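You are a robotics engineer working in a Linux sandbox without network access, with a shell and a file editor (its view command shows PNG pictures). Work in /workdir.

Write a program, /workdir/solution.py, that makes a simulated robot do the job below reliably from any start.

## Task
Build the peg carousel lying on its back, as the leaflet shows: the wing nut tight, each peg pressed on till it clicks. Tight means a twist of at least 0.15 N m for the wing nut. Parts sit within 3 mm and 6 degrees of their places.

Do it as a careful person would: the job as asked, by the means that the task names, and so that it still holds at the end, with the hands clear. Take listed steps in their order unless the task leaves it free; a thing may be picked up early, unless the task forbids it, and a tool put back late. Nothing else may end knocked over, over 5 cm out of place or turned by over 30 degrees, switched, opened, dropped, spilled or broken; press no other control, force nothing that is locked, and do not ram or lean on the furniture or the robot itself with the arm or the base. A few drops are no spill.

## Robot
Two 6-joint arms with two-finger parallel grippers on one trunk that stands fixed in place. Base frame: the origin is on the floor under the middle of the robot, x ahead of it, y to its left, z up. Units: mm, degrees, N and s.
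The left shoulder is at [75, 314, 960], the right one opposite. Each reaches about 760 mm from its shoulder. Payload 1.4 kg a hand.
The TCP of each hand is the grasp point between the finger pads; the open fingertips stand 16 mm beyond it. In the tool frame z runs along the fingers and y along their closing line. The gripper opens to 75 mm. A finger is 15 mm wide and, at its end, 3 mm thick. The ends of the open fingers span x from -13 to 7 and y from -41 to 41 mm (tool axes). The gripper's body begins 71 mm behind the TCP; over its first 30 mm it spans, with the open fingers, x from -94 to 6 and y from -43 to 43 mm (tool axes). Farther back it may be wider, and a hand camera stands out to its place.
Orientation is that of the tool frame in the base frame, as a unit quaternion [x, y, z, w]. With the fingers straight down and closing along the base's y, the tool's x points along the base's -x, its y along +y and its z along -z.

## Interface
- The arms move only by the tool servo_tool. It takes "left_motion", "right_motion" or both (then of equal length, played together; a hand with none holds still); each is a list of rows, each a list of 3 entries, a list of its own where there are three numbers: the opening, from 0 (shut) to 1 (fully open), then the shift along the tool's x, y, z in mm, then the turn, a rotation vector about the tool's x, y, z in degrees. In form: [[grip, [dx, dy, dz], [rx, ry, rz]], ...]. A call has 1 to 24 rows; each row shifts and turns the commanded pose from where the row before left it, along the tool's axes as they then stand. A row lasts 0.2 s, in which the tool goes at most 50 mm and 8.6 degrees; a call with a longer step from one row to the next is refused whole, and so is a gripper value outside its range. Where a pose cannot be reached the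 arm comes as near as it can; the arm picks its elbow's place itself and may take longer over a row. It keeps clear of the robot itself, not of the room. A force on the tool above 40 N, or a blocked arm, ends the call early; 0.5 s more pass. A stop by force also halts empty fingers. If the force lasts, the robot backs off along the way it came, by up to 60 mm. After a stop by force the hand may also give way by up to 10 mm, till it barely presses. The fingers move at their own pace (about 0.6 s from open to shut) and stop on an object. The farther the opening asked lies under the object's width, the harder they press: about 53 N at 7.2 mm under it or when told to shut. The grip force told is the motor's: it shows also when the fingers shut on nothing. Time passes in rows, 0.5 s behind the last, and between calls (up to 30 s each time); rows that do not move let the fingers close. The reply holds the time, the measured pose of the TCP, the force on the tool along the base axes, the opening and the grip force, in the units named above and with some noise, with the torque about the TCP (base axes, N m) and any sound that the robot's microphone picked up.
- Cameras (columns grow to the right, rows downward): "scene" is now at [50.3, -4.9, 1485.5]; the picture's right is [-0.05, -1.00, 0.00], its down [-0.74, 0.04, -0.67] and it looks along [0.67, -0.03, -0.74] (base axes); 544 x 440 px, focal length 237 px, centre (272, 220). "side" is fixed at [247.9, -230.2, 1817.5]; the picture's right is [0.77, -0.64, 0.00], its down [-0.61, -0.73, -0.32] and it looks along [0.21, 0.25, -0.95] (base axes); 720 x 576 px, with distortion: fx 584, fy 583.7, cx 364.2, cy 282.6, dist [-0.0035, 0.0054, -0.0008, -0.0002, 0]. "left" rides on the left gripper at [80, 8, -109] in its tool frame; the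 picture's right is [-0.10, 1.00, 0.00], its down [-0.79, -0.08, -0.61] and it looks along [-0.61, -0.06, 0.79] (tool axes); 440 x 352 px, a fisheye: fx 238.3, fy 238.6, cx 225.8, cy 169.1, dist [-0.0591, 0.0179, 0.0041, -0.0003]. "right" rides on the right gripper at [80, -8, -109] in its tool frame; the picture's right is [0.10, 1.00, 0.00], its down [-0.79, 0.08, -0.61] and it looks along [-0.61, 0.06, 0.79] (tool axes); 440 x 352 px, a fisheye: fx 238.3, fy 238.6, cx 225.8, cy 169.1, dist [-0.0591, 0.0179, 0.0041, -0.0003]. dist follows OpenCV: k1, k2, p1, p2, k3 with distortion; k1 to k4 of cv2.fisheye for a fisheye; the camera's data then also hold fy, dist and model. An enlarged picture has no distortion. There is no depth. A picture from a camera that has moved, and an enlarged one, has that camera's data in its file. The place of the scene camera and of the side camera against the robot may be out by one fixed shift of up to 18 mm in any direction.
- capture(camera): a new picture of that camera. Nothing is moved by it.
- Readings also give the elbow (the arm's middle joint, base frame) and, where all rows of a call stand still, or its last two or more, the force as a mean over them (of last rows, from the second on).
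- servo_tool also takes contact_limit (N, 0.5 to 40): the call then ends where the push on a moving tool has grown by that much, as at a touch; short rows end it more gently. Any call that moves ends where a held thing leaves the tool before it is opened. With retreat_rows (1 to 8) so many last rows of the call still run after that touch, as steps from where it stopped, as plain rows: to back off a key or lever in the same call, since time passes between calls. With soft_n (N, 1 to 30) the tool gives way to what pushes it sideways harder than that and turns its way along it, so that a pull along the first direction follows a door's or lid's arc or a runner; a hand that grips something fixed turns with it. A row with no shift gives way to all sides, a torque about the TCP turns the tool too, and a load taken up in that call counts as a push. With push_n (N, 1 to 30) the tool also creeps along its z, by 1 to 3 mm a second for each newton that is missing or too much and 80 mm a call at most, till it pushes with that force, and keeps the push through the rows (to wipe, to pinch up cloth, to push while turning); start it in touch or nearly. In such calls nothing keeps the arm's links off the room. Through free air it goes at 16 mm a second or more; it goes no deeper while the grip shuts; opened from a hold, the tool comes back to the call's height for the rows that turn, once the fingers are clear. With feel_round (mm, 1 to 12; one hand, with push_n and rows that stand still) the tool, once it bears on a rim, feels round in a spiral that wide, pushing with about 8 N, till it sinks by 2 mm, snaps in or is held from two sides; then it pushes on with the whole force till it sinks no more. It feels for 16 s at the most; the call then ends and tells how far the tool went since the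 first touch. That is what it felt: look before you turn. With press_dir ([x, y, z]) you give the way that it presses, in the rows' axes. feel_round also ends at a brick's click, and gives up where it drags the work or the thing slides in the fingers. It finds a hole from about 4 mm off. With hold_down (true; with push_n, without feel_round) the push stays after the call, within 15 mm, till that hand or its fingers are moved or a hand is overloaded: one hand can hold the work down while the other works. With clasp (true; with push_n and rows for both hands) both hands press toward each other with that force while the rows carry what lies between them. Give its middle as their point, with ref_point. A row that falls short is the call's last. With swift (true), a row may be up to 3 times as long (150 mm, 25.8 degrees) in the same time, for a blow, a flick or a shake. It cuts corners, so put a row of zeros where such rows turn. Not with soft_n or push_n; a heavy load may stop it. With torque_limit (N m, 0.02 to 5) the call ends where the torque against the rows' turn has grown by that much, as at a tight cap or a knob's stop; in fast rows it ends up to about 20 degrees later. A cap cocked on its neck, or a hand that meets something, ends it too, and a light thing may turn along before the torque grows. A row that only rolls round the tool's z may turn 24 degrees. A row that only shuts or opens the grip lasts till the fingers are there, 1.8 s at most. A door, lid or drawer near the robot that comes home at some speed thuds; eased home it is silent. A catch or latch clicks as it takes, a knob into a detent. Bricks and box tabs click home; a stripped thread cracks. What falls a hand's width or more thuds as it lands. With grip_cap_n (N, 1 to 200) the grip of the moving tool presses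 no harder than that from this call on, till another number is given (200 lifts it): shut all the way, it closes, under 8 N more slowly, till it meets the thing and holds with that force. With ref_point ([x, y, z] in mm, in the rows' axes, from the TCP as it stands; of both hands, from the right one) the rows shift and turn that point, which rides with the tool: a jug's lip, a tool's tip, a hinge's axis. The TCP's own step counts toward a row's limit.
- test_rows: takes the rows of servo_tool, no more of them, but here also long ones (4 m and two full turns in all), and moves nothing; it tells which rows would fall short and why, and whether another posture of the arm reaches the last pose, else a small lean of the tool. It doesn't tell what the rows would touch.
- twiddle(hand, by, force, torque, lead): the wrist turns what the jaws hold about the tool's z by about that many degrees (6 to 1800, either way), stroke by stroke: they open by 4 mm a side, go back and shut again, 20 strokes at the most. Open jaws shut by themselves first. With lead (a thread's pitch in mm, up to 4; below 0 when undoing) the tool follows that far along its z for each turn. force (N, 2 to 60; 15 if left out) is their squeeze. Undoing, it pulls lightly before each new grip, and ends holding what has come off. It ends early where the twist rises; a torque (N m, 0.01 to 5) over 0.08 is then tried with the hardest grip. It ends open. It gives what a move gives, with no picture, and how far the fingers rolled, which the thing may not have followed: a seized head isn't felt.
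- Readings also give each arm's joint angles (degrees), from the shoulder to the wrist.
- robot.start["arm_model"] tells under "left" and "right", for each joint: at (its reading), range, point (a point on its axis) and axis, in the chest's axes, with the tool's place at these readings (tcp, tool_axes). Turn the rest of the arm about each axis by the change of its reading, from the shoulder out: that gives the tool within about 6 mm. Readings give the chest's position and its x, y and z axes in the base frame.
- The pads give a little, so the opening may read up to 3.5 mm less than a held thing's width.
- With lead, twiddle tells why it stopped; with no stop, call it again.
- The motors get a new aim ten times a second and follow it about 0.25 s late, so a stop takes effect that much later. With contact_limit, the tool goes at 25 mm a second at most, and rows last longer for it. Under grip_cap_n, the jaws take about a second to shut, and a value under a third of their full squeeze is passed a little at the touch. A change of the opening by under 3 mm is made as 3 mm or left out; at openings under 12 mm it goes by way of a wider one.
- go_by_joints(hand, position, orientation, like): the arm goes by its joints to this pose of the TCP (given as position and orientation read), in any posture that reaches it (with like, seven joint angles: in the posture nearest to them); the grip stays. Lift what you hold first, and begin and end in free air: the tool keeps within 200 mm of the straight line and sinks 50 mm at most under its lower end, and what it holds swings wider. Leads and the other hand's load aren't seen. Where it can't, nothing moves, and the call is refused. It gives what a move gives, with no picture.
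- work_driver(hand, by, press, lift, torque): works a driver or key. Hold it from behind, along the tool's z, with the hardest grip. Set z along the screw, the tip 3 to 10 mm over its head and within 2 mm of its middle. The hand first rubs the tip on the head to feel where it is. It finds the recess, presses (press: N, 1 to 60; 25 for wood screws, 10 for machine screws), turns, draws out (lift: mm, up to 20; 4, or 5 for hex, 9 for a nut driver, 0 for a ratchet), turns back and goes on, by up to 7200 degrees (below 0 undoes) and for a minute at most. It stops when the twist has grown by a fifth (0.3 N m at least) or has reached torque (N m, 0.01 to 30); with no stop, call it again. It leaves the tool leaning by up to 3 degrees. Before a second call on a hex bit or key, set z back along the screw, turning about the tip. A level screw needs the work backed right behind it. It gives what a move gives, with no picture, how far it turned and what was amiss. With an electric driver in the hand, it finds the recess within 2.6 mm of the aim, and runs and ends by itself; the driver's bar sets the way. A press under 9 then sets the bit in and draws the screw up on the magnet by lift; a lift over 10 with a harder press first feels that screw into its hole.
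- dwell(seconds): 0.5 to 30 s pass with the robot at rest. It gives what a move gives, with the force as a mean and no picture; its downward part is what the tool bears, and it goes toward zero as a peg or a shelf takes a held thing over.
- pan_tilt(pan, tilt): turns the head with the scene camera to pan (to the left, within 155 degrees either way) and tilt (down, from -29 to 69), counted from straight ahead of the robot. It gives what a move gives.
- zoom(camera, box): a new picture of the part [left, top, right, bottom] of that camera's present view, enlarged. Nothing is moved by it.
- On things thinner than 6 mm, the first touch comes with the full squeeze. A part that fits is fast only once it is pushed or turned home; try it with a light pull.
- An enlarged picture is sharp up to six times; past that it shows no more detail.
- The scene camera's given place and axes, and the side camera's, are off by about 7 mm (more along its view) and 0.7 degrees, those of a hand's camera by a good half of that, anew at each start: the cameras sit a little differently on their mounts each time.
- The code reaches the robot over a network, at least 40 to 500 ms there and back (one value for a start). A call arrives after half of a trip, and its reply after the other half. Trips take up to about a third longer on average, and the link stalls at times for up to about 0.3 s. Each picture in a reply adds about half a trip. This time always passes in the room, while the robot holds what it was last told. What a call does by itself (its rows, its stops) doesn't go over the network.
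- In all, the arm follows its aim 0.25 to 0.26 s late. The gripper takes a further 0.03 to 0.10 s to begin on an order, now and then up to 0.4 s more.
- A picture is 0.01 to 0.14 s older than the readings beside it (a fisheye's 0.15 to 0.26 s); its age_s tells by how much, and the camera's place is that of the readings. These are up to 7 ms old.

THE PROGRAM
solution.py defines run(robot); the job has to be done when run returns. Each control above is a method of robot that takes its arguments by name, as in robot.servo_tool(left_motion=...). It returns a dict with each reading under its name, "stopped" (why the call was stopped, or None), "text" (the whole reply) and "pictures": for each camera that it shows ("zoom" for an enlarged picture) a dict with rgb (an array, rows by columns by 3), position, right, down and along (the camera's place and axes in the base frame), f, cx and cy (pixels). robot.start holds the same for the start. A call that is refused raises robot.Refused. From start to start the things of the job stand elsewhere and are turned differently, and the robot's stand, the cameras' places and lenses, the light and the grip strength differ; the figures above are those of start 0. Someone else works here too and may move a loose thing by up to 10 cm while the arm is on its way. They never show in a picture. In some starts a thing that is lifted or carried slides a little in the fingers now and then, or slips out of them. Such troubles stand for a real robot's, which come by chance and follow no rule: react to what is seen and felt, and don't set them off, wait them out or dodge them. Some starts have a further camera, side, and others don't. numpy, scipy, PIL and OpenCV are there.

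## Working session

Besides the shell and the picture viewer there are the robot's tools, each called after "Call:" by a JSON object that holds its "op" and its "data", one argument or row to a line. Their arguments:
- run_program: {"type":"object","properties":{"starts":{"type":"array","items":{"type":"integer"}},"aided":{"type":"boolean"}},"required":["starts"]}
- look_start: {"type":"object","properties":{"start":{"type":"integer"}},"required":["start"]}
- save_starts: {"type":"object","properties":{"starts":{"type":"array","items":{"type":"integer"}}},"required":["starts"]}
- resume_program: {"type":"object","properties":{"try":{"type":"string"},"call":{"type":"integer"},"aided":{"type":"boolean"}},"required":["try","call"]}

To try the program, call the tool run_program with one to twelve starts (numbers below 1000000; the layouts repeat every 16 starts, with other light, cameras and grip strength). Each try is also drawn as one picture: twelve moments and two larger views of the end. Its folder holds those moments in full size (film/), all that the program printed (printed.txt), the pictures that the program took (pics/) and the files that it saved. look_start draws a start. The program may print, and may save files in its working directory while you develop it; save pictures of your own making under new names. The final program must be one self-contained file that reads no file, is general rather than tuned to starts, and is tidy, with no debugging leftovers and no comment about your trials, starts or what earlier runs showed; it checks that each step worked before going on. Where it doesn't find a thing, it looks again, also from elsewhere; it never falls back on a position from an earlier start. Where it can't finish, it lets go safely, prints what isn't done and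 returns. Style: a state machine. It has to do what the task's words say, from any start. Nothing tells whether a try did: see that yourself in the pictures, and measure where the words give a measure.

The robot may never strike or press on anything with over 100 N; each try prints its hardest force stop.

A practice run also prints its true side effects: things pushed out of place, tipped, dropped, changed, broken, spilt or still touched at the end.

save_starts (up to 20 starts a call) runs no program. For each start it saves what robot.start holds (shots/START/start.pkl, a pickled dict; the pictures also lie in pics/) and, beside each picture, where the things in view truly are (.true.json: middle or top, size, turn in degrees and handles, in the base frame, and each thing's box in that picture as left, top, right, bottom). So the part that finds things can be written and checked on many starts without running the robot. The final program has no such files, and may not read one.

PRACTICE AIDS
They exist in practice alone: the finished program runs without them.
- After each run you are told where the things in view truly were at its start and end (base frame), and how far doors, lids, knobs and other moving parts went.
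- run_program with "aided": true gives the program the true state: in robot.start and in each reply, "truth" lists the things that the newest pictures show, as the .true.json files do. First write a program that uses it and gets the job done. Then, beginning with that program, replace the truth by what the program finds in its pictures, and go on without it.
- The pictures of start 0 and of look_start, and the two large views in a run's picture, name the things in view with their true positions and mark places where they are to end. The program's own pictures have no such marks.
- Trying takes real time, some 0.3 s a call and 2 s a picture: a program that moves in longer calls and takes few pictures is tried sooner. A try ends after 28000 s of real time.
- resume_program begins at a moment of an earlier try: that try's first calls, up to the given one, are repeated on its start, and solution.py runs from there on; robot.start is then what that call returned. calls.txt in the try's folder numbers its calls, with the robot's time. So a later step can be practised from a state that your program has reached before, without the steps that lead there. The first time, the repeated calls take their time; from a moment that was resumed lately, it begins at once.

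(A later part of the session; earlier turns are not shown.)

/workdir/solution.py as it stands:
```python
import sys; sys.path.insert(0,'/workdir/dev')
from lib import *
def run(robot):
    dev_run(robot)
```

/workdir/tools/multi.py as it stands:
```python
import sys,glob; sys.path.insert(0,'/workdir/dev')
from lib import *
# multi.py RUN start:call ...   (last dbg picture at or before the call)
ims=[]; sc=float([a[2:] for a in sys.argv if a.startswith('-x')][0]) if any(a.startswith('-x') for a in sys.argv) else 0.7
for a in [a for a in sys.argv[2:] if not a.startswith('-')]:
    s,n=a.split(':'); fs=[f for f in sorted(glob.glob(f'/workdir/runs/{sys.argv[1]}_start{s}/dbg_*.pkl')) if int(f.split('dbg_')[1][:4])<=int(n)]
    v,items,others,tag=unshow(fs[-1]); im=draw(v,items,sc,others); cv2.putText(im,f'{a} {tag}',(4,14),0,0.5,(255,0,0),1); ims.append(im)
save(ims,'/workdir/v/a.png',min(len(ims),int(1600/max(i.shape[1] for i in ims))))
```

```bash
cd /workdir && cp final_046.py solution.py; for s in 147 151 152 157 160 153; do echo "== $s"; awk '/STATE check_arms/{on=1} /STATE fetch/{if(on)exit} on' runs/050_start$s/log.txt | grep -a -E "swings|nudge|TROUBLE|twists|undo|SWING|shift " | cut -c1-100 | awk '/SWING/{last=$0; next} /swings/{if(last!="")print "   last", last} {print}' ; done
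```

```text
== 147
   last [557] SWING hub 434 16 87 |  -2  -1   2   3   3   1 | nut 136 z768
[566] swings [-1.6 -0.8  1.7  2.4  2.5  0.5]
[585] undo 95.00 -0.07
   last [557] SWING hub 434 16 87 |  -2  -1   2   3   3   1 | nut 136 z768
[597] swings [-1.6 -0.9  1.9  2.2  2.2  0.7]
[613] nudge -1.63 4.02 21.84 21.80
[625] nudge -0.85 3.17 20.14 19.80
[637] TROUBLE an arm is not where it was seen before
   last [628] SWING hub 432 14 114 |   1   1   2   3   3   1 | nut -156 z768
[647] swings [0.5 0.6 2.  2.3 2.3 0.7]
[667] twists [ 4. 15. 42. 19. 26. 37.] force [ 3.6  2.  23.1]
   last [670] SWING hub 433 14 87 |  -0  -0   2   3   2   0 | nut 137 z768
[679] swings [0.2 0.6 2.  2.3 2.3 0.5]
[698] undo 95.00 -0.08
   last [670] SWING hub 433 14 87 |  -0  -0   2   3   2   0 | nut 137 z768
[710] swings [0.4 0.7 2.2 2.4 2.  0.6]
[724] nudge 2.15 3.57 20.94 20.80
[736] TROUBLE an arm is not where it was seen before
   last [727] SWING hub 429 11 110 |   1   1  -2   3   3   1 | nut -151 z768
[746] swings [ 0.3  0.7 -2.   2.4  2.   0.5]
[765] twists [19. 26. 37.  9. 28. 31.] force [ 2.5  2.6 22.3]
[777] twists [26. 37.  9. 28. 31. 36.] force [-0.9 -1.2 21.4]
   last [780] SWING hub 429 8 57 |   1   1  -2   3   3   1 | nut 138 z768
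[789] swings [ 0.4  0.7 -2.1  2.6  2.5  0.7]
[809] undo 36.30 -0.12
[822] undo 58.70 -0.03
   last [812] SWING hub 425 3 57 |   1   1  -2   3   3   1 | nut 172 z768
[834] swings [ 0.5  0.9 -1.9  2.6  2.3  0.7]
[848] nudge 0.88 3.53 20.86 20.80
[862] nudge -1.89 1.54 16.88 16.80
[873] nudge 2.58 3.70 21.20 20.80
[888] nudge 2.25 1.96 17.73 17.80
[899] nudge 0.70 4.02 21.83 21.80
[916] twists [ 9. 28. 31. 36.  7. 17.] force [-0.2  0.7 21.8]
[929] twists [28. 31. 36.  7. 17. 33.] force [-0.2 -1.4 21.6]
   last [932] SWING hub 426 4 53 |   0  -2   0  -1  -2  -1 | nut 140 z768
[941] swings [ 0.6 -1.2  0.2  0.  -1.2 -0.2]
== 151
   last [566] SWING hub 308 -116 -142 |   2   2  -1  -1  -1   2 | nut 140 z768
[575] swings [ 2.3  2.7 -0.6 -0.6 -0.7  2.3]
[593] undo 35.86 -0.10
[606] undo 59.14 -0.08
   last [596] SWING hub 310 -116 -142 |   2   3  -1  -1  -1   2 | nut 174 z768
[617] swings [ 2.3  2.7 -0.6 -0.7 -0.6  2.2]
[634] nudge 2.32 1.11 16.02 15.60
[647] nudge 2.70 3.47 20.73 20.70
[659] nudge -0.72 2.32 18.44 18.70
[673] nudge 2.21 4.02 21.84 21.80
[688] twists [ 4.  7. 14. 34.  8. 17.] force [ 1.6  2.2 19.7]
[701] twists [14. 34.  8. 17. 25. 32.] force [ 1.8  0.7 21.7]
   last [704] SWING hub 307 -115 -171 |   1   3   3  -0  -3  -3 | nut 139 z768
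[713] swings [ 0.4  2.2  2.7 -0.1 -2.7 -2.4]
[719] shift right [ 303.1 -116.3] -174.45 to [ 324. -120.] -174.45 grasp [ 0.  0. 90.]
[745] undo 65.62 -0.10
[757] undo 29.38 -0.03
   last [748] SWING hub 312 -108 -170 |  -0   2   3  -0  -3  -3 | nut -158 z768
[768] swings [ 0.5  2.5  2.7 -0.  -2.7 -2.5]
[783] nudge 2.54 1.92 17.63 17.80
[795] nudge 2.67 2.87 19.55 19.80
[807] nudge -2.68 1.68 17.16 16.70
[819] nudge -2.52 2.74 19.27 19.80
[835] twists [34.  8. 17. 25. 32.  6.] force [ 0.8  0.4 20.5]
[850] twists [17. 25. 32.  6. 11. 32.] force [ 1.4  2.2 22.1]
   last [853] SWING hub 299 -107 -171 |   3   2  -1  -1   2   2 | nut 139 z768
[862] swings [ 2.1  1.2 -1.9 -1.4  0.8  1.6]
[868] shift right [ 295.3 -109.9] -174.21 to [ 324. -123.] -174.21 grasp [ 0.  0. 90.]
[897] undo 75.84 -0.11
   last [884] SWING hub 326 -120 -171 |   3   2  -1  -1   2   2 | nut 139 z768
[909] swings [ 2.3  1.6 -1.6 -1.4  1.   1.7]
[924] nudge 2.28 4.63 23.06 22.70
[939] nudge 1.64 2.99 19.78 19.80
[954] nudge -1.57 2.71 19.21 18.70
[969] nudge -1.36 2.09 17.98 17.80
[981] nudge 0.98 6.00 25.79 25.70
[992] nudge 1.69 5.47 24.75 24.60
[1008] twists [32.  6. 11. 32. 15. 34.] force [ 1.5  0.8 21.4]
   last [1011] SWING hub 324 -119 -155 |   0  -1   3  -1   0   0 | nut 137 z768
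[1020] swings [-0.1 -0.1  3.  -0.3  0.1  0.1]
== 152
   last [595] SWING hub 355 60 39 |   2   1   3   3   3   2 | nut 135 z768
[604] swings [1.6 0.  0.  2.3 2.7 2.2]
[623] undo 65.70 -0.18
[635] undo 29.30 -0.02
   last [626] SWING hub 355 57 65 |   2   2   3   3   3   3 | nut 173 z768
[647] swings [1.8 0.  2.2 0.  2.1 2.2]
[663] nudge 1.78 4.34 22.48 22.80
[676] nudge 2.24 2.31 18.41 18.80
[687] nudge 2.13 2.67 19.13 18.80
[698] nudge 2.22 0.75 15.80 16.10
[713] twists [22. 31. 32. 37. 17. 19.] force [-0.4 -0.1 21.9]
[729] twists [31. 32. 37. 17. 19. 36.] force [-0.7 -0.9 21.8]
   last [732] SWING hub 355 67 69 |  -3  -1   0  -3  -3   1 | nut 135 z768
[741] swings [-2.2 -0.   0.5 -2.  -2.4  1.5]
[760] undo 35.59 -0.20
[772] undo 59.41 -0.08
   last [763] SWING hub 355 66 69 |  -3  -1   0  -2  -2   1 | nut 170 z768
[784] swings [-2.5 -0.   0.4 -2.1 -2.5  0.9]
[799] nudge -2.45 2.85 19.50 19.80
[812] nudge -2.10 3.56 20.91 20.80
[824] nudge -2.49 4.05 21.90 21.80
[835] nudge 0.92 0.81 15.80 16.10
[850] twists [37. 17. 19. 36. 12. 20.] force [-0.1 -1.1 22.1]
[863] twists [19. 36. 12. 20. 30. 37.] force [ 0.9  1.1 21.9]
   last [866] SWING hub 354 59 37 |   3  -1  -2  -2   2   0 | nut 137 z768
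[875] swings [ 2.5 -0.  -0.  -2.5  2.1 -0.2]
[893] undo 65.45 -0.14
[906] undo 29.55 -0.05
   last [896] SWING hub 357 57 65 |   2  -2  -2  -3   2  -1 | nut 174 z768
[918] swings [ 2.5 -0.  -0.  -2.3  1.5 -0.3]
[934] nudge 2.50 2.18 18.16 17.80
[947] nudge -2.31 1.45 16.70 16.80
[959] nudge 1.54 3.77 21.33 21.80
[976] twists [12. 20. 30. 37. 12. 13.] force [-0.3  0.4 21.2]
[993] twists [12. 13. 33. 32. 31. 40.] force [ 0.7  0.1 21.8]
   last [996] SWING hub 350 56 -21 |  -2  -1  -1   2   0  -2 | nut 135 z768
[1005] swings [-0.  -0.  -0.9  1.9  0.4 -0.9]
== 157
   last [568] SWING hub 362 39 62 |   3   4   4   4   4   3 | nut 141 z768
[577] swings [2.2 2.6 2.7 2.7 2.6 2.6]
[599] undo 36.20 -0.11
[613] undo 58.80 -0.10
   last [602] SWING hub 362 39 63 |   3   3   3   3   3   3 | nut 175 z768
[625] swings [2.3 2.6 2.5 2.4 2.5 2.4]
[640] nudge 2.26 4.22 22.24 22.80
[653] nudge 2.60 5.61 25.02 24.70
[665] nudge 2.49 3.01 19.82 19.80
[676] nudge 2.36 5.25 24.29 24.70
[690] nudge 2.50 2.67 19.13 18.70
[715] nudge 2.40 1.01 15.81 16.00
[732] twists [ 9.  8. 21. 39.  4. 11.] force [ 0.1  3.6 22.8]
[746] twists [21. 39.  4. 11. 26. 36.] force [-0.9 -3.5 23. ]
   last [749] SWING hub 361 30 36 |   3   2  -0   1   3  -0 | nut 136 z768
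[758] swings [ 2.5  1.3 -0.5  0.5  2.8 -0.4]
[776] undo 67.08 -0.08
[788] undo 27.92 -0.09
   last [779] SWING hub 362 30 37 |   2   1  -1  -0   3   0 | nut -159 z768
[800] swings [ 2.4  1.4 -0.6  0.2  2.4 -0.5]
[815] nudge 2.38 3.51 20.83 20.80
[827] nudge 1.41 4.31 22.42 22.80
[838] nudge 2.38 1.55 16.90 16.80
[853] twists [ 4. 11. 26. 36.  6.  6.] force [ 1.5  1.6 23.5]
[866] twists [26. 36.  6.  6. 22. 38.] force [-0.2 -1.  21.7]
   last [869] SWING hub 359 26 32 |  -0   1   0   1   0  -1 | nut 140 z768
[878] swings [-0.4 -0.1  0.2  0.9  0.1 -1.5]
[896] undo 66.93 -0.05
[908] undo 28.07 -0.09
   last [899] SWING hub 359 26 33 |  -1   0   0   1  -1  -2 | nut -155 z768
[920] swings [-0.7  0.1  0.5  1.1 -0.6 -2.2]
[935] nudge 1.10 4.46 22.72 22.90
[947] nudge -2.17 5.04 23.87 23.90
[963] twists [ 6.  6. 22. 38.  4.  7.] force [ 0.3  1.2 23.8]
[976] twists [22. 38.  4.  7. 14. 41.] force [-0.4 -0.2 21.5]
   last [979] SWING hub 359 25 31 |  -1   0  -0  -1  -1   1 | nut 141 z768
[988] swings [-0.3  0.4  0.5 -0.6 -0.7  1.2]
== 160
   last [565] SWING hub 432 60 79 |   2   3   3   3   2   1 | nut 135 z768
[574] swings [2.1 2.3 2.8 2.5 1.8 0.5]
[593] undo 17.43 -0.23
[616] undo 77.57 -0.04
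   last [596] SWING hub 430 57 93 |   2   3   3   3   2   1 | nut 137 z768
[628] swings [2.  2.4 2.5 2.3 1.6 0.5]
[648] nudge 2.03 2.13 18.05 17.80
[659] nudge 2.42 5.75 25.29 25.80
[669] TROUBLE an arm is not where it was seen before
   last [662] SWING hub 429 56 93 |  -1  -1   3   3   2   1 | nut -147 z768
[679] swings [-0.7 -1.4  2.5  2.3  1.5  0.5]
[699] twists [ 9. 24. 33. 17. 26. 38.] force [ 3.1 -2.1 23.6]
   last [702] SWING hub 431 55 80 |  -0  -1   3   3   3   2 | nut 136 z768
[711] swings [-0.6 -1.5  2.6  2.3  1.9  0.7]
[734] undo 15.66 -0.22
[755] undo 79.34 -0.03
   last [737] SWING hub 429 54 81 |  -1  -2   2   3   2   1 | nut 149 z768
[767] swings [-0.9 -1.6  2.2  2.5  1.5  0.2]
[783] nudge -0.88 4.43 22.65 22.80
[795] nudge -1.58 0.30 15.80 16.00
[807] TROUBLE an arm is not where it was seen before
   last [798] SWING hub 426 50 81 |   1  -0   3   3   2   1 | nut -133 z768
[817] swings [0.6 0.1 2.2 2.5 1.5 0.3]
[836] twists [17. 26. 38.  9. 15. 24.] force [ 1.  -1.  23.2]
[849] twists [26. 38.  9. 15. 24. 47.] force [ 3.7  2.1 24. ]
   last [852] SWING hub 428 52 64 |  -0   1   3   3   1   0 | nut 132 z768
[861] swings [0.6 0.6 2.6 2.6 1.5 0.4]
[880] undo 35.66 -0.14
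[894] undo 59.34 -0.04
   last [883] SWING hub 427 52 64 |  -0   1   3   3   2   0 | nut 166 z768
[906] swings [0.3 0.5 2.6 2.4 1.  0. ]
[920] TROUBLE an arm is not where it was seen before
   last [906] SWING hub 427 52 64 |  -0   1   3   3   1   0 | nut -136 z768
[930] swings [0.3 0.5 2.5 2.4 1.  0. ]
[950] twists [ 9. 15. 24. 47.  6. 18.] force [-2.  -2.5 22.6]
[964] twists [15. 24. 47.  6. 18. 38.] force [ 2.4  1.2 22.5]
   last [967] SWING hub 424 51 54 |   1   1   3   3   2   1 | nut 141 z768
[976] swings [0.5 0.6 2.7 2.5 1.4 0.5]
== 153
   last [665] SWING hub 431 -93 79 |   0   0   1   1   1   2 | nut 134 z768
[674] swings [-0.   0.8  0.7  1.2  1.1  1.9]
[696] undo 95.00 -0.07
   last [665] SWING hub 431 -93 79 |   0   0   1   1   1   2 | nut 134 z768
[708] swings [-0.4  0.9  1.1  0.9  0.5  1.6]
[723] nudge 0.90 3.64 21.09 20.90
[734] nudge 1.13 5.27 24.33 24.80
[745] nudge 0.87 3.16 20.13 19.70
[756] nudge 1.60 4.19 22.18 21.80
[771] twists [10.  9. 16. 37. 15. 33.] force [ 0.1 -2.2 23.2]
   last [774] SWING hub 428 -95 106 |   0  -0  -1  -1   1  -1 | nut 139 z768
[783] swings [-0.2 -0.7 -1.  -1.4  0.9 -1.4]
[802] undo 95.00 -0.09
   last [774] SWING hub 428 -95 106 |   0  -0  -1  -1   1  -1 | nut 139 z768
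[814] swings [-0.2 -0.5 -1.  -1.6  0.9 -1.5]
[830] nudge -0.98 1.27 16.35 16.80
[841] nudge -1.58 4.61 23.02 22.80
[854] nudge 0.89 4.13 22.05 21.80
[866] nudge -1.46 4.02 21.84 21.80
[883] twists [37. 15. 33. 12. 13. 31.] force [ 1.5 -0.4 23.1]
   last [886] SWING hub 428 -95 106 |   0  -1   0   1   0   2 | nut 139 z768
[895] swings [-0.1 -0.8 -0.1  0.5  0.1  1.6]
[915] undo 95.00 -0.07
   last [886] SWING hub 428 -95 106 |   0  -1   0   1   0   2 | nut 139 z768
[927] swings [-0.2 -0.7 -0.1  0.2 -0.1  1.3]
[942] nudge 1.31 2.84 19.47 19.70
[957] twists [12. 13. 31. 12. 17. 34.] force [ 1.1 -1.4 23.6]
   last [960] SWING hub 429 -95 106 |   0  -1   0   1   0  -1 | nut 139 z768
[969] swings [-0.1 -0.7 -0.   0.4 -0.  -0.7]
```

```bash
cd /workdir && grep -a -v -E "steer|spot|seated|reset|STATE (plan|locate)|width" runs/050_start152/log.txt | awk -F'[][]' '$2>=686 && $2<=735 || $2>=835 && $2<=868 || $2>=959 && $2<=997' | cut -c1-130; python tools/multi.py 050 147:637 147:736 160:669 160:807 160:920 160:913 -x0.9
```

```text
[686] arm fit 0.90 174 [-0.4 -0.5] 0.05
[687] nudge 2.13 2.67 19.13 18.80
[690] SWING hub 355 57 65 |   0   2  -1   3   0   3 | nut -158 z768
[690] STATE straighten
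[693] arm fit 0.92 136 [ 1.4 -0.5] 0.23
[697] arm fit 0.95 150 [ 0.3 -1. ] 0.08
[698] nudge 2.22 0.75 15.80 16.10
[701] SWING hub 355 66 69 |  -2  -1   1  -2  -2   2 | nut -159 z768
[701] STATE reach_nut
[701] stroke right [10. -0.  0.] 230
[703] sight 0.65 399 raw [-1.  10.2 -1.4] now [-1.2 10.4] 3.99 zero [ 0.   0.7 -2.6  6.5 -0.  -0.5]
[704] sight 0.67 203 raw [ 0.3  0.5 -1.1] now [0.3 0.5] -0.86 zero [ 0.   0.7 -2.6  6.5 -0.  -0.5]
[704] STATE screw
[707] sight 0.78 200 raw [ 0.6 -0.9  0.3] now [ 0.6 -0.9] -0.13 zero [ 0.   0.7 -2.6  6.5 -0.  -0.5]
[709] grasp error [0.2 0.7 0.5] [-0.2 -0.2 -0.2]
[710] homeward [-0.4  0.5  0. ]
[713] twists [22. 31. 32. 37. 17. 19.] force [-0.4 -0.1 21.9]
[716] STATE screw
[716] SWING hub 355 67 69 |  -2  -1   1  -2  -2   2 | nut 162 z768
[720] sight 0.71 200 raw [-3.4  1.1 -0.2] now [-3.4  1.1] 0.12 zero [ 0.   0.7 -2.6  6.5 -0.  -0.5]
[726] grasp error [-0.2 -0.5 -1.8] [ 0.3 -0.   0.2]
[727] homeward [ 2.1 -0.9 -0. ]
[729] twists [31. 32. 37. 17. 19. 36.] force [-0.7 -0.9 21.8]
[732] STATE check_arms
[732] SWING hub 355 67 69 |  -3  -1   0  -3  -3   1 | nut 135 z768
[835] nudge 0.92 0.81 15.80 16.10
[838] SWING hub 356 59 64 |   4  -1  -2  -2   3   1 | nut -130 z768
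[838] STATE reach_nut
[838] stroke right [10. -0.  0.] 230
[840] sight 0.60 403 raw [ 2.  -6.4 -1.3] now [ 1.8 -6.4] -4.69 zero [ 0.   0.7 -3.3  7.3  0.  -0.5]
[841] sight 0.69 214 raw [ 0.3  0.2 -0.9] now [0.3 0.2] 1.17 zero [ 0.   0.7 -3.3  7.3  0.  -0.5]
[841] STATE screw
[844] sight 0.74 200 raw [ 0.4  0.7 -0.6] now [0.4 0.7] 0.21 zero [ 0.   0.7 -3.3  7.3  0.  -0.5]
[846] grasp error [-0.3 -0.2 -1.9] [0.5 0.1 0.1]
[847] homeward [-0.2 -0.3 -0. ]
[850] twists [37. 17. 19. 36. 12. 20.] force [-0.1 -1.1 22.1]
[853] STATE screw
[853] SWING hub 356 58 64 |   3  -1  -2  -2   2   0 | nut 167 z768
[857] sight 0.69 200 raw [-2.8 -0.3  0.4] now [-2.8 -0.3] 0.33 zero [ 0.   0.7 -3.3  7.3  0.  -0.5]
[859] grasp error [ 0.3 -0.2  0.6] [-0.2 -0.2  0.4]
[860] homeward [ 2.3 -0.5  0. ]
[863] twists [19. 36. 12. 20. 30. 37.] force [ 0.9  1.1 21.9]
[866] STATE check_arms
[866] SWING hub 354 59 37 |   3  -1  -2  -2   2   0 | nut 137 z768
[959] nudge 1.54 3.77 21.33 21.80
[962] SWING hub 357 57 65 |  -1  -2  -2   1   0  -1 | nut -158 z768
[962] STATE reach_nut
[962] stroke right [10. -0.  0.] 230
[964] sight 0.61 416 raw [-0.8  2.3 -1.6] now [-0.8  2.5] 0.43 zero [ 0.   0.8 -3.9  7.8  0.1 -0.5]
[965] sight 0.64 206 raw [ 0.3  0.3 -1.1] now [0.3 0.3] -0.17 zero [ 0.   0.8 -3.9  7.8  0.1 -0.5]
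[965] STATE screw
[968] sight 0.75 200 raw [ 2.  -1.3 -0.3] now [ 2.  -1.3] -0.27 zero [ 0.   0.8 -3.9  7.8  0.1 -0.5]
[972] grasp error [-0.3 -0.6 -1.6] [ 0.7 -0.8 -0.4]
[973] homeward [-2.2  2.  -0. ]
[976] twists [12. 20. 30. 37. 12. 13.] force [-0.3  0.4 21.2]
[979] STATE screw
[979] SWING hub 356 55 65 |  -2  -1  -1   2  -1  -2 | nut 166 z768
[983] sight 0.69 200 raw [-3.3 -0.4  0. ] now [-3.3 -0.4] 0.29 zero [ 0.   0.8 -3.9  7.8  0.1 -0.5]
[987] grasp error [-0.  -0.4  1.5] [ 0.8 -0.5  0.2]
[988] homeward [1.  0.9 0. ]
[993] twists [12. 13. 33. 32. 31. 40.] force [ 0.7  0.1 21.8]
[996] STATE check_arms
[996] SWING hub 350 56 -21 |  -2  -1  -1   2   0  -2 | nut 135 z768
```

View /workdir/v/a.png

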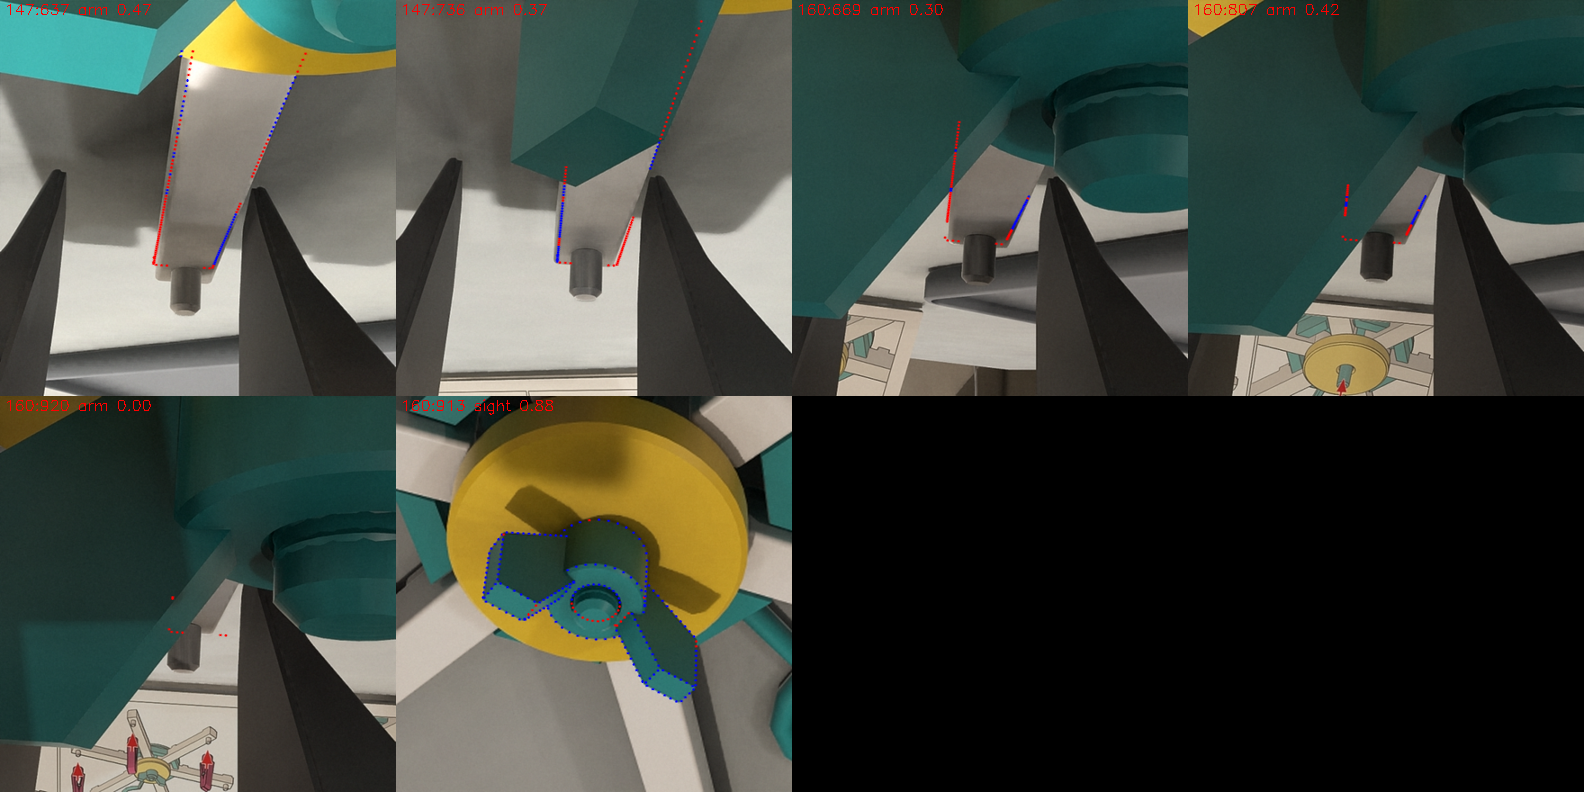

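```bash
cd /workdir && ls && ls src && wc -l src/* && cmp solution.py final_046.py && echo same
```

```text
__pycache__
dev
final.py
final_046.py
pics
runs
shots
solution.py
src
src_bak032
src_bak033
src_bak034
src_bak037
src_bak039
src_bak040
src_bak044
src_bak046
start0
tools
v
a_head.py
b_shapes.py
c_parts.py
d_view.py
e_kin.py
f_hand.py
g_find.py
h_plan.py
i_table.py
j_job.py
   102 src/a_head.py
   123 src/b_shapes.py
    76 src/c_parts.py
   230 src/d_view.py
    64 src/e_kin.py
   223 src/f_hand.py
   155 src/g_find.py
   297 src/h_plan.py
   116 src/i_table.py
   643 src/j_job.py
  2029 total
same
```

```bash
cd /workdir && cat src/a_head.py src/c_parts.py src/f_hand.py
```

```text
import itertools

import cv2
import numpy as np
from scipy import ndimage
from scipy.spatial import ConvexHull, KDTree
from scipy.spatial.transform import Rotation

# ---------------------------------------------------------------------------------------------
# Poses (4 x 4 matrices; mm and degrees)
# ---------------------------------------------------------------------------------------------
UP = np.array([0.0, 0.0, 1.0])


def unit(v):
    v = np.asarray(v, float)
    return v / (np.linalg.norm(v, axis=-1, keepdims=True) + 1e-12)


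def wrap(angle, period=360.0):
    return (angle + period / 2) % period - period / 2


def rot(vector):
    return Rotation.from_rotvec(vector, degrees=True).as_matrix()


def about(axis, angle):
    c, s = np.cos(np.radians(angle)), np.sin(np.radians(angle))
    i, j = (axis + 1) % 3, (axis + 2) % 3
    R = np.eye(3)
    R[i, i], R[i, j], R[j, i], R[j, j] = c, -s, s, c
    return R


def rotvec(matrix):
    return Rotation.from_matrix(matrix[:3, :3]).as_rotvec(degrees=True)


def pose(place=(0, 0, 0), turn=None):
    T = np.eye(4)
    T[:3, 3] = place
    if turn is not None:
        T[:3, :3] = turn
    return T


def flat(x, y, z, yaw):
    return pose((x, y, z), about(2, yaw))


def inv(T):
    return pose(-T[:3, :3].T @ T[:3, 3], T[:3, :3].T)


def apply(T, points):
    return np.asarray(points, float) @ T[:3, :3].T + T[:3, 3]


def shifted(T, by):
    return pose(T[:3, 3] + by, T[:3, :3])


def backed_off(T, by):
    return T @ pose((0, 0, -by))


def blend(A, B, share):
    return shifted(A @ pose(turn=rot(share * rotvec(inv(A) @ B))), share * (B[:3, 3] - A[:3, 3]))


def apart(A, B):
    """The level distance between two poses."""
    return np.linalg.norm(A[:2, 3] - B[:2, 3])


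def yaw_of(T):
    return np.degrees(np.arctan2(T[1, 0], T[0, 0]))


def upright(T, z):
    return flat(T[0, 3], T[1, 3], z, yaw_of(T))


def angle_between(a, b):
    return np.degrees(np.arccos(np.clip(unit(a) @ unit(b), -1, 1)))


def turn_onto(a, b):
    """The shortest rotation that takes direction a to direction b."""
    return rot(unit(np.cross(a, b)) * angle_between(a, b))


def heading(yaw):
    return np.array([np.cos(np.radians(yaw)), np.sin(np.radians(yaw)), 0.0])


def tool_turn(yaw, pitch=0.0, roll=0.0):
    """Fingers down, the camera looking toward `yaw`; a pitch leans the fingertips that way too."""
    return about(2, yaw) @ about(1, 180 - pitch) @ about(0, roll)


# ---------------------------------------------------------------------------------------------
# The parts of the kit, each with its origin at the bottom of its bore or stud, and the fingers
# ---------------------------------------------------------------------------------------------
TABLE_Z, TRAY_Z = 740.0, 744.0
PIN_RADIUS, PIN_TOP, CENTRE_STUD_TOP = 21.0, 15.8, 43.9
ARM_LENGTH, ARM_STUD, ARM_UNDERSIDE, ARM_TOP, ARM_STUD_TOP = 105.0, 96.0, 4.1, 17.4, 28.0
ARM_EYE, DISC_TOP, NUT_TOP, PEG_TOP = 7.5, 10.0, 22.0, 74.0
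HOOK_YAW = 30.0
HOOK_WIRE = np.array([(x, 0, 3) for x in range(46, 73, 2)] + [(92, 0, 3) + 20 * heading(a) for a in range(-180, 50, 6)])
SLOT_ORDER = (60, 0, 300, 240, 180, 120)


def hub_shape():
    solids = [lathe([(40.9, 0), (40.9, 3.35)], TEAL, sides=72),
              lathe([(3.9, 3.35), (3.9, 42.6), (2.8, CENTRE_STUD_TOP)], TEAL)]
    wall = [(x, side * (x * np.tan(np.pi / 6) - gap / np.cos(np.pi / 6)), z)
            for z, inner, gap in ((3.35, 30.7, 7.57), (13.7, 30.7, 7.57), (PIN_TOP, 31.0, 8.97))
            for x in (inner, 38.15) for side in (-1, 1)]
    for yaw in SLOT_ORDER:
        solids.append(lathe([(3.35, 3.35), (3.35, 14.5), (2.2, PIN_TOP)], TEAL,
                            at=heading(yaw)[:2] * PIN_RADIUS))
        solids.append(Solid(apply(flat(0, 0, 0, yaw + 30), wall), TEAL))
    hook = heading(HOOK_YAW)
    return Shape(solids, mute=[rod(38 * hook + 3 * UP, 72 * hook + 3 * UP, 3.3, HIDDEN)])


def arm_shape():
    def block(x0, x1, z0, z1, half):
        return slab([(x0, z0), (x1, z0), (x0, z1), (x1, z1)], half, WHITE)

    return Shape([block(2.7, ARM_LENGTH, ARM_UNDERSIDE, ARM_TOP, 6.92),
                  lathe([(ARM_EYE, ARM_UNDERSIDE), (ARM_EYE, ARM_TOP)], WHITE, sides=36),
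                  block(22.4, 33.55, 0, ARM_UNDERSIDE, 5.95),
                  block(88.9, 104.3, 0, ARM_UNDERSIDE, 5.95)],
                 rims=[rim(3.82, ARM_TOP)],
                 mute=[lathe([(3.5, ARM_TOP), (3.5, 26.9), (2.3, ARM_STUD_TOP)], WHITE, at=(ARM_STUD, 0))])


def disc_shape():
    return Shape([lathe([(26.9, 0), (28, 1.3), (28, 8.6), (26.9, DISC_TOP)], YELLOW, sides=60)],
                 rims=[rim(6.0, DISC_TOP, 1.0)])


def nut_shape():
    wing = [(6.0, 0.6), (21.0, 9.8), (21.1, NUT_TOP), (13.0, NUT_TOP), (6.0, 11.9)]
    return Shape([lathe([(8.95, 0), (8.95, 11.5)], TEAL, sides=32)]
                 + [slab([(side * x, z) for x, z in wing], 2.53, TEAL) for side in (-1, 1)],
                 rims=[rim(4.4, 11.5)])


def peg_shape():
    leg = [(9.15, 13.35), (6.6, 13.35), (1.75, 41.5), (6.75, 41.5)]
    jaw = [(1.75, 41.5), (6.75, 41.5), (5.6, 67.9), (3.05, PEG_TOP), (0.05, 70.85), (0.05, 57.0)]
    solids = [lathe([(7.5, 0), (7.5, 12.5)], PINK, sides=32)]
    solids += [slab([(side * x, z) for x, z in outline], 6.1, PINK)
               for outline in (leg, jaw) for side in (-1, 1)]
    return Shape(solids, mute=[rod((0, -6.4, 42), (0, 6.4, 42), 3.2, HIDDEN),
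                               lathe([(7.4, 12), (7.4, 15), (6, 18)], HIDDEN)])


def finger_shape(side, colour, margin=0.0):
    """One finger in the tool frame, with its pad at y = 0."""
    sections = [(15.95 + margin, 6.4, -6.6, 0.0, 2.55), (-11.5, 7.2, -28.0, 0.4, 7.0),
                (-49.15, 6.9, -61.7, 3.0, 23.1), (-66.0, 6.8, -74.5, 3.0, 26.1)]
    return [Solid([(x, side * y, z) for z, front, back, inner, outer in pair
                   for x in (front + margin, back - margin) for y in (inner - margin, outer + margin)], colour)
            for pair in zip(sections, sections[1:])]


HUB, ARM, DISC, NUT, PEG = hub_shape(), arm_shape(), disc_shape(), nut_shape(), peg_shape()
FINGERS = {side: Shape(finger_shape(side, HIDDEN, 1.0)) for side in (-1, 1)}
PALM = Shape([slab([(8, -59), (8, -120), (-94, -120), (-94, -59)], 70, HIDDEN, spacing=50)])
OPEN_FINGERS = Shape([Solid(solid.corners + (0, side * 37.5, 0), BLACK)
                      for side in (-1, 1) for solid in finger_shape(side, BLACK)], mute=PALM.solids)


# ---------------------------------------------------------------------------------------------
# One arm with its gripper and camera. Its joints are soft, stick within a band round their
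# aim, and read a few degrees off; `band` and `chain` hold what has been learned about that.
# ---------------------------------------------------------------------------------------------
FULL_OPENING = 75.0
FRICTION_BAND = np.array([0.3, 1.3, 0.8, 0.6, 0.7, 0.6])
STIFFNESS = np.radians([80.0, 80.0, 80.0, 10.0, 10.0, 10.0])
MOST_LAG = np.array([6.0, 22.0, 22.0, 30.0, 14.0, 9.0])
SHOULDER = np.eye(6)[1]
PARKED = np.array([55.0, 0.0, 100.0, 80.0, 0.0, 0.0])
ZERO_DOUBT = np.array([0.4, 1.2, 1.2, 3.0, 2.0, 1.2])
ZERO_DRIFT = np.array([0.0, 0.08, 0.08, 0.15, 0.15, 0.05])
LEVEL_NOISE = np.array([0.7, 0.4, 0.4])


class Trouble(Exception):
    """A step did not go as it should."""


class Hand:
    def __init__(self, robot, side):
        self.robot, self.side = robot, side
        self.chain = self.nominal = Chain(robot.start["arm_model"][side]["point"][0])
        self.lens = robot.start["pictures"][side]
        self.doubt = np.diag(ZERO_DOUBT ** 2)
        self.band = np.array([FRICTION_BAND, FRICTION_BAND])
        self.clicked = False
        self.note(robot.start)
        self.aim = self.read
        self.levelled_at = self.joints
        self.opening = FULL_OPENING
        self.mount = inv(self.read) @ View(self.lens).camera
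        self.mount_known = self.parked = False

    def note(self, reply):
        self.reply = reply  # dbg
        self.clicked |= any(sound in (reply.get("heard") or "") for sound in ("snap", "click"))
        self.read = pose(reply[self.side + "_position"],
                         Rotation.from_quat(reply[self.side + "_orientation"]).as_matrix())
        self.joints = self.nominal.inverse(self.read)
        self.width = reply[self.side + "_width"]
        self.force = np.array(reply.get(self.side + "_mean force", reply[self.side + "_force"]))  # dbg
        self.twist = reply[self.side + "_torque"][2]
        self.angles = reply[self.side + "_joint angles"]
        return reply

    @property
    def tool(self):
        """The best estimate of where the tool truly is."""
        return self.chain.forward(self.joints)

    def send(self, targets):
        """Plays joint targets, one row each."""
        aims = [self.aim]
        for target in targets:
            last, aim = aims[-1], self.nominal.forward(limited(target))
            count = int(row_share(last, aim) / 0.95) + 1
            aims += [blend(last, aim, share) for share in np.arange(1, count + 1) / count]
        self.parked = False
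        for first in range(0, len(aims) - 1, 24):
            way = aims[first:first + 25]
            steps = [inv(a) @ b for a, b in zip(way, way[1:])]
            rows = [[self.opening / FULL_OPENING, s[:3, 3].tolist(), rotvec(s).tolist()] for s in steps]
            reply = self.note(self.robot.servo_tool(**{self.side + "_motion": rows}))
            self.aim = way[-1]
            log_call(self)  # dbg
            if reply["stopped"]:
                self.aim = self.read
                raise Trouble(reply["stopped"])
            if np.any(np.abs(self.nominal.inverse(self.aim) - self.joints) > MOST_LAG):
                self.aim = self.read
                self.reset_aim()
                raise Trouble("the arm does not follow its aim")

    def move(self, commands, pace=0.7, load=None):
        """Follows joint commands in short rows, aiming ahead of them by the friction and any load."""
        steps = [self.joints]
        for command in commands:
            for count in itertools.count(1):
                between = np.linspace(steps[-1], command, count + 1)
                way = [self.chain.forward(q) for q in between]
                if all(row_share(a, b) < pace for a, b in zip(way, way[1:])):
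                    break
            steps += list(between[1:])
        lead, targets = np.zeros(6), []
        for last, step in zip(steps, steps[1:]):
            lead = np.clip(lead + 4 * (step - last), -FRICTION_BAND, FRICTION_BAND)
            targets.append(step + lead + (self.give(step, *load) if load else 0))
        self.send(targets + [targets[-1], targets[-1] - lead])

    def nudge(self, step):
        """Turns joints by small angles with a pulse that just overcomes their friction."""
        start, which = self.joints, (np.int32(step > 0), np.arange(6))
        pulse = start + step + np.sign(step) * self.band[which]
        self.send([pulse, pulse, start + step])
        short = np.sign(step) * (start + step - self.joints)
        self.band[which] = np.clip(self.band[which] + 0.5 * short, 0.3 * FRICTION_BAND, 2.2 * FRICTION_BAND)

    def steer(self, goal, tolerance, point=(0, 0, 0)):
        """Brings a point of the tool close to its goal, the last bit with the wrist alone.

        What is left is an error in the direction in which the shoulder moves the point."""
        for _ in range(14):
            error = self.chain.inverse(goal) - self.joints
            levers = self.chain.levers(self.joints, point)[:3]
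            miss = apply(goal, point) - apply(self.tool, point)
            step = error * (np.abs(error) > (np.inf,) * 5 + (0.4 + tolerance / 2,))
            lower, step[3], step[4] = np.linalg.solve(levers[:, [1, 3, 4]], miss - levers @ step)
            lean = np.hypot((error - step)[1:4].sum() - lower, (error - step)[4])
            trace("  steer", miss, lower, lean, step[3:])  # dbg
            if lean > 0.8 + tolerance / 2 or abs(lower) > 0.22 + tolerance / 20:
                step = error * (np.abs(error) > (0.15, 0.15, 0.2, 0.3, 0.3, 0.4))
            elif np.linalg.norm(levers @ step) > tolerance or step[5]:
                step[3:5] *= np.linalg.norm(levers * step, axis=0)[3:5] > tolerance / 2
            else:
                break
            self.nudge(step)

    def relax(self):
        """Aims at where the joints are, so that the tool neither presses nor pulls."""
        self.send([self.joints])

    def give(self, joints, point, force):
        """How far the joints must be aimed past their places for a point of the tool to exert this force."""
        return force @ self.chain.levers(joints, point)[:3] / np.radians(1000) / STIFFNESS

    def pressing(self, T, point, force):
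        """The pose to aim at for a point of the tool to press down with this force."""
        joints = self.chain.inverse(T)
        return self.chain.forward(joints + self.give(joints, point, -force * UP))

    def grip(self, opening):
        self.opening = min(opening, FULL_OPENING)
        self.send([self.nominal.inverse(self.aim)] * 2)

    def line(self, *goals):
        """Joint commands for straight moves through these poses."""
        commands = []
        for start, goal in zip((self.tool,) + goals, goals):
            count = int(row_share(start, goal) / 0.6) + 1
            commands += [self.chain.inverse(blend(start, goal, share)) for share in np.arange(1, count + 1) / count]
        return commands

    def raised(self, T, height):
        return self.chain.within_reach(shifted(T, UP * max(0.0, height - T[2, 3])))

    def rise(self, height):
        """Joint commands that go straight up, the fingers leaning only as late as the reach demands."""
        start = self.tool
        return self.line(*(self.raised(start, z) for z in np.linspace(start[2, 3], max(height, start[2, 3]), 4)))

    def route(self, goal, height):
        """Joint commands that go up to a height, across by the joints, and down to the goal."""
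        commands = self.rise(height)
        down = [self.chain.inverse(self.raised(goal, z)) for z in np.linspace(max(height, goal[2, 3]), goal[2, 3], 4)]
        for q in np.linspace(commands[-1], down[0], int(np.abs(down[0] - commands[-1]).max() / 15) + 2)[1:]:
            commands.append(self.chain.inverse(self.raised(self.chain.forward(q), height)))
        return commands + down[1:]

    def reset_aim(self):
        """Makes the commanded pose known again, which drifts over many rows. For free air only."""
        place = self.read
        self.note(self.robot.go_by_joints(hand=self.side, position=place[:3, 3].tolist(),
                                          orientation=Rotation.from_matrix(place[:3, :3]).as_quat().tolist(),
                                          like=list(self.angles)))
        self.aim = place
        trace("reset", self.joints - self.nominal.inverse(place), self.reply["clock"])  # dbg

    def park(self, height):
        """Moves the hand out of the head's view, open unless it holds something."""
        if not self.parked:
            self.opening = FULL_OPENING * bool(self.opening)
            self.move(self.route(self.chain.forward(PARKED * (np.sign(self.chain.base[1]), 1, 1, 1, 1, 1)), height))
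            self.parked = True

    def look(self, points):
        """An enlarged picture that holds these points."""
        camera = self.tool @ self.mount
        reply = self.robot.zoom(camera=self.side, box=zoom_box(self.lens, apply(inv(camera), points)))
        view = View(reply["pictures"]["zoom"], camera)
        view.screens = [(PALM, self.tool)] + [(finger, self.tool @ pose((0, side * self.width / 2, 0)))
                                              for side, finger in FINGERS.items()]
        return view

    def find_fingers(self):
        """Corrects the camera's place on the hand by where its picture shows the open fingers."""
        view = self.look(apply(self.tool, [(6, y, z) for y in (-55, 55) for z in (30, -45)]))
        view.screens = []
        fit = fit_shape(view, OPEN_FINGERS, self.tool, (4, 4, 4, 0.3, 0.3, 0.3), reaches=(30, 20, 12, 8, 5, 3))
        if fit.good(0.6):
            self.mount, self.mount_known = inv(fit.T) @ view.camera, fit.share > 0.8
        trace("mount", self.mount[:3, 3], fit.share)  # dbg

    def level_by(self, fit, z):
        """Learns the joints' zero errors from a fitted part that is known to stand upright at height z."""
        seen = inv(self.tool) @ fit.T

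        def misfit(zero):
            T = Chain(self.nominal.base, zero).forward(self.joints) @ seen
            return np.r_[T[2, 3] - z, np.degrees(T[:2, 2])]

        R = fit.T[:3, :3]
        pick = np.zeros((3, 6))
        pick[0, :3], pick[1, 3:], pick[2, 3:] = R[2], R[1], -R[0]
        noise = 3 * pick @ fit.spread @ pick.T + np.diag(LEVEL_NOISE ** 2)
        moved = min(np.abs(self.joints - self.levelled_at).max() / 40, 1.0)
        self.doubt += np.diag(ZERO_DRIFT ** 2) * moved
        zero = self.chain.zero
        J = np.array([misfit(zero + step) - misfit(zero) for step in np.eye(6)]).T
        gain = self.doubt @ J.T @ np.linalg.inv(J @ self.doubt @ J.T + noise)
        self.chain = Chain(self.nominal.base, zero - gain @ misfit(zero))
        self.doubt = (np.eye(6) - gain @ J) @ self.doubt
        self.levelled_at = self.joints
        return self.tool @ seen


def row_share(a, b):
    """How much of the longest row of servo_tool the step from pose a to pose b takes."""
    step = inv(a) @ b
    turn = np.degrees(np.arccos(np.clip((np.trace(step[:3, :3]) - 1) / 2, -1, 1)))
    return max(np.linalg.norm(step[:3, 3]) / 50, turn / 8.6)
```

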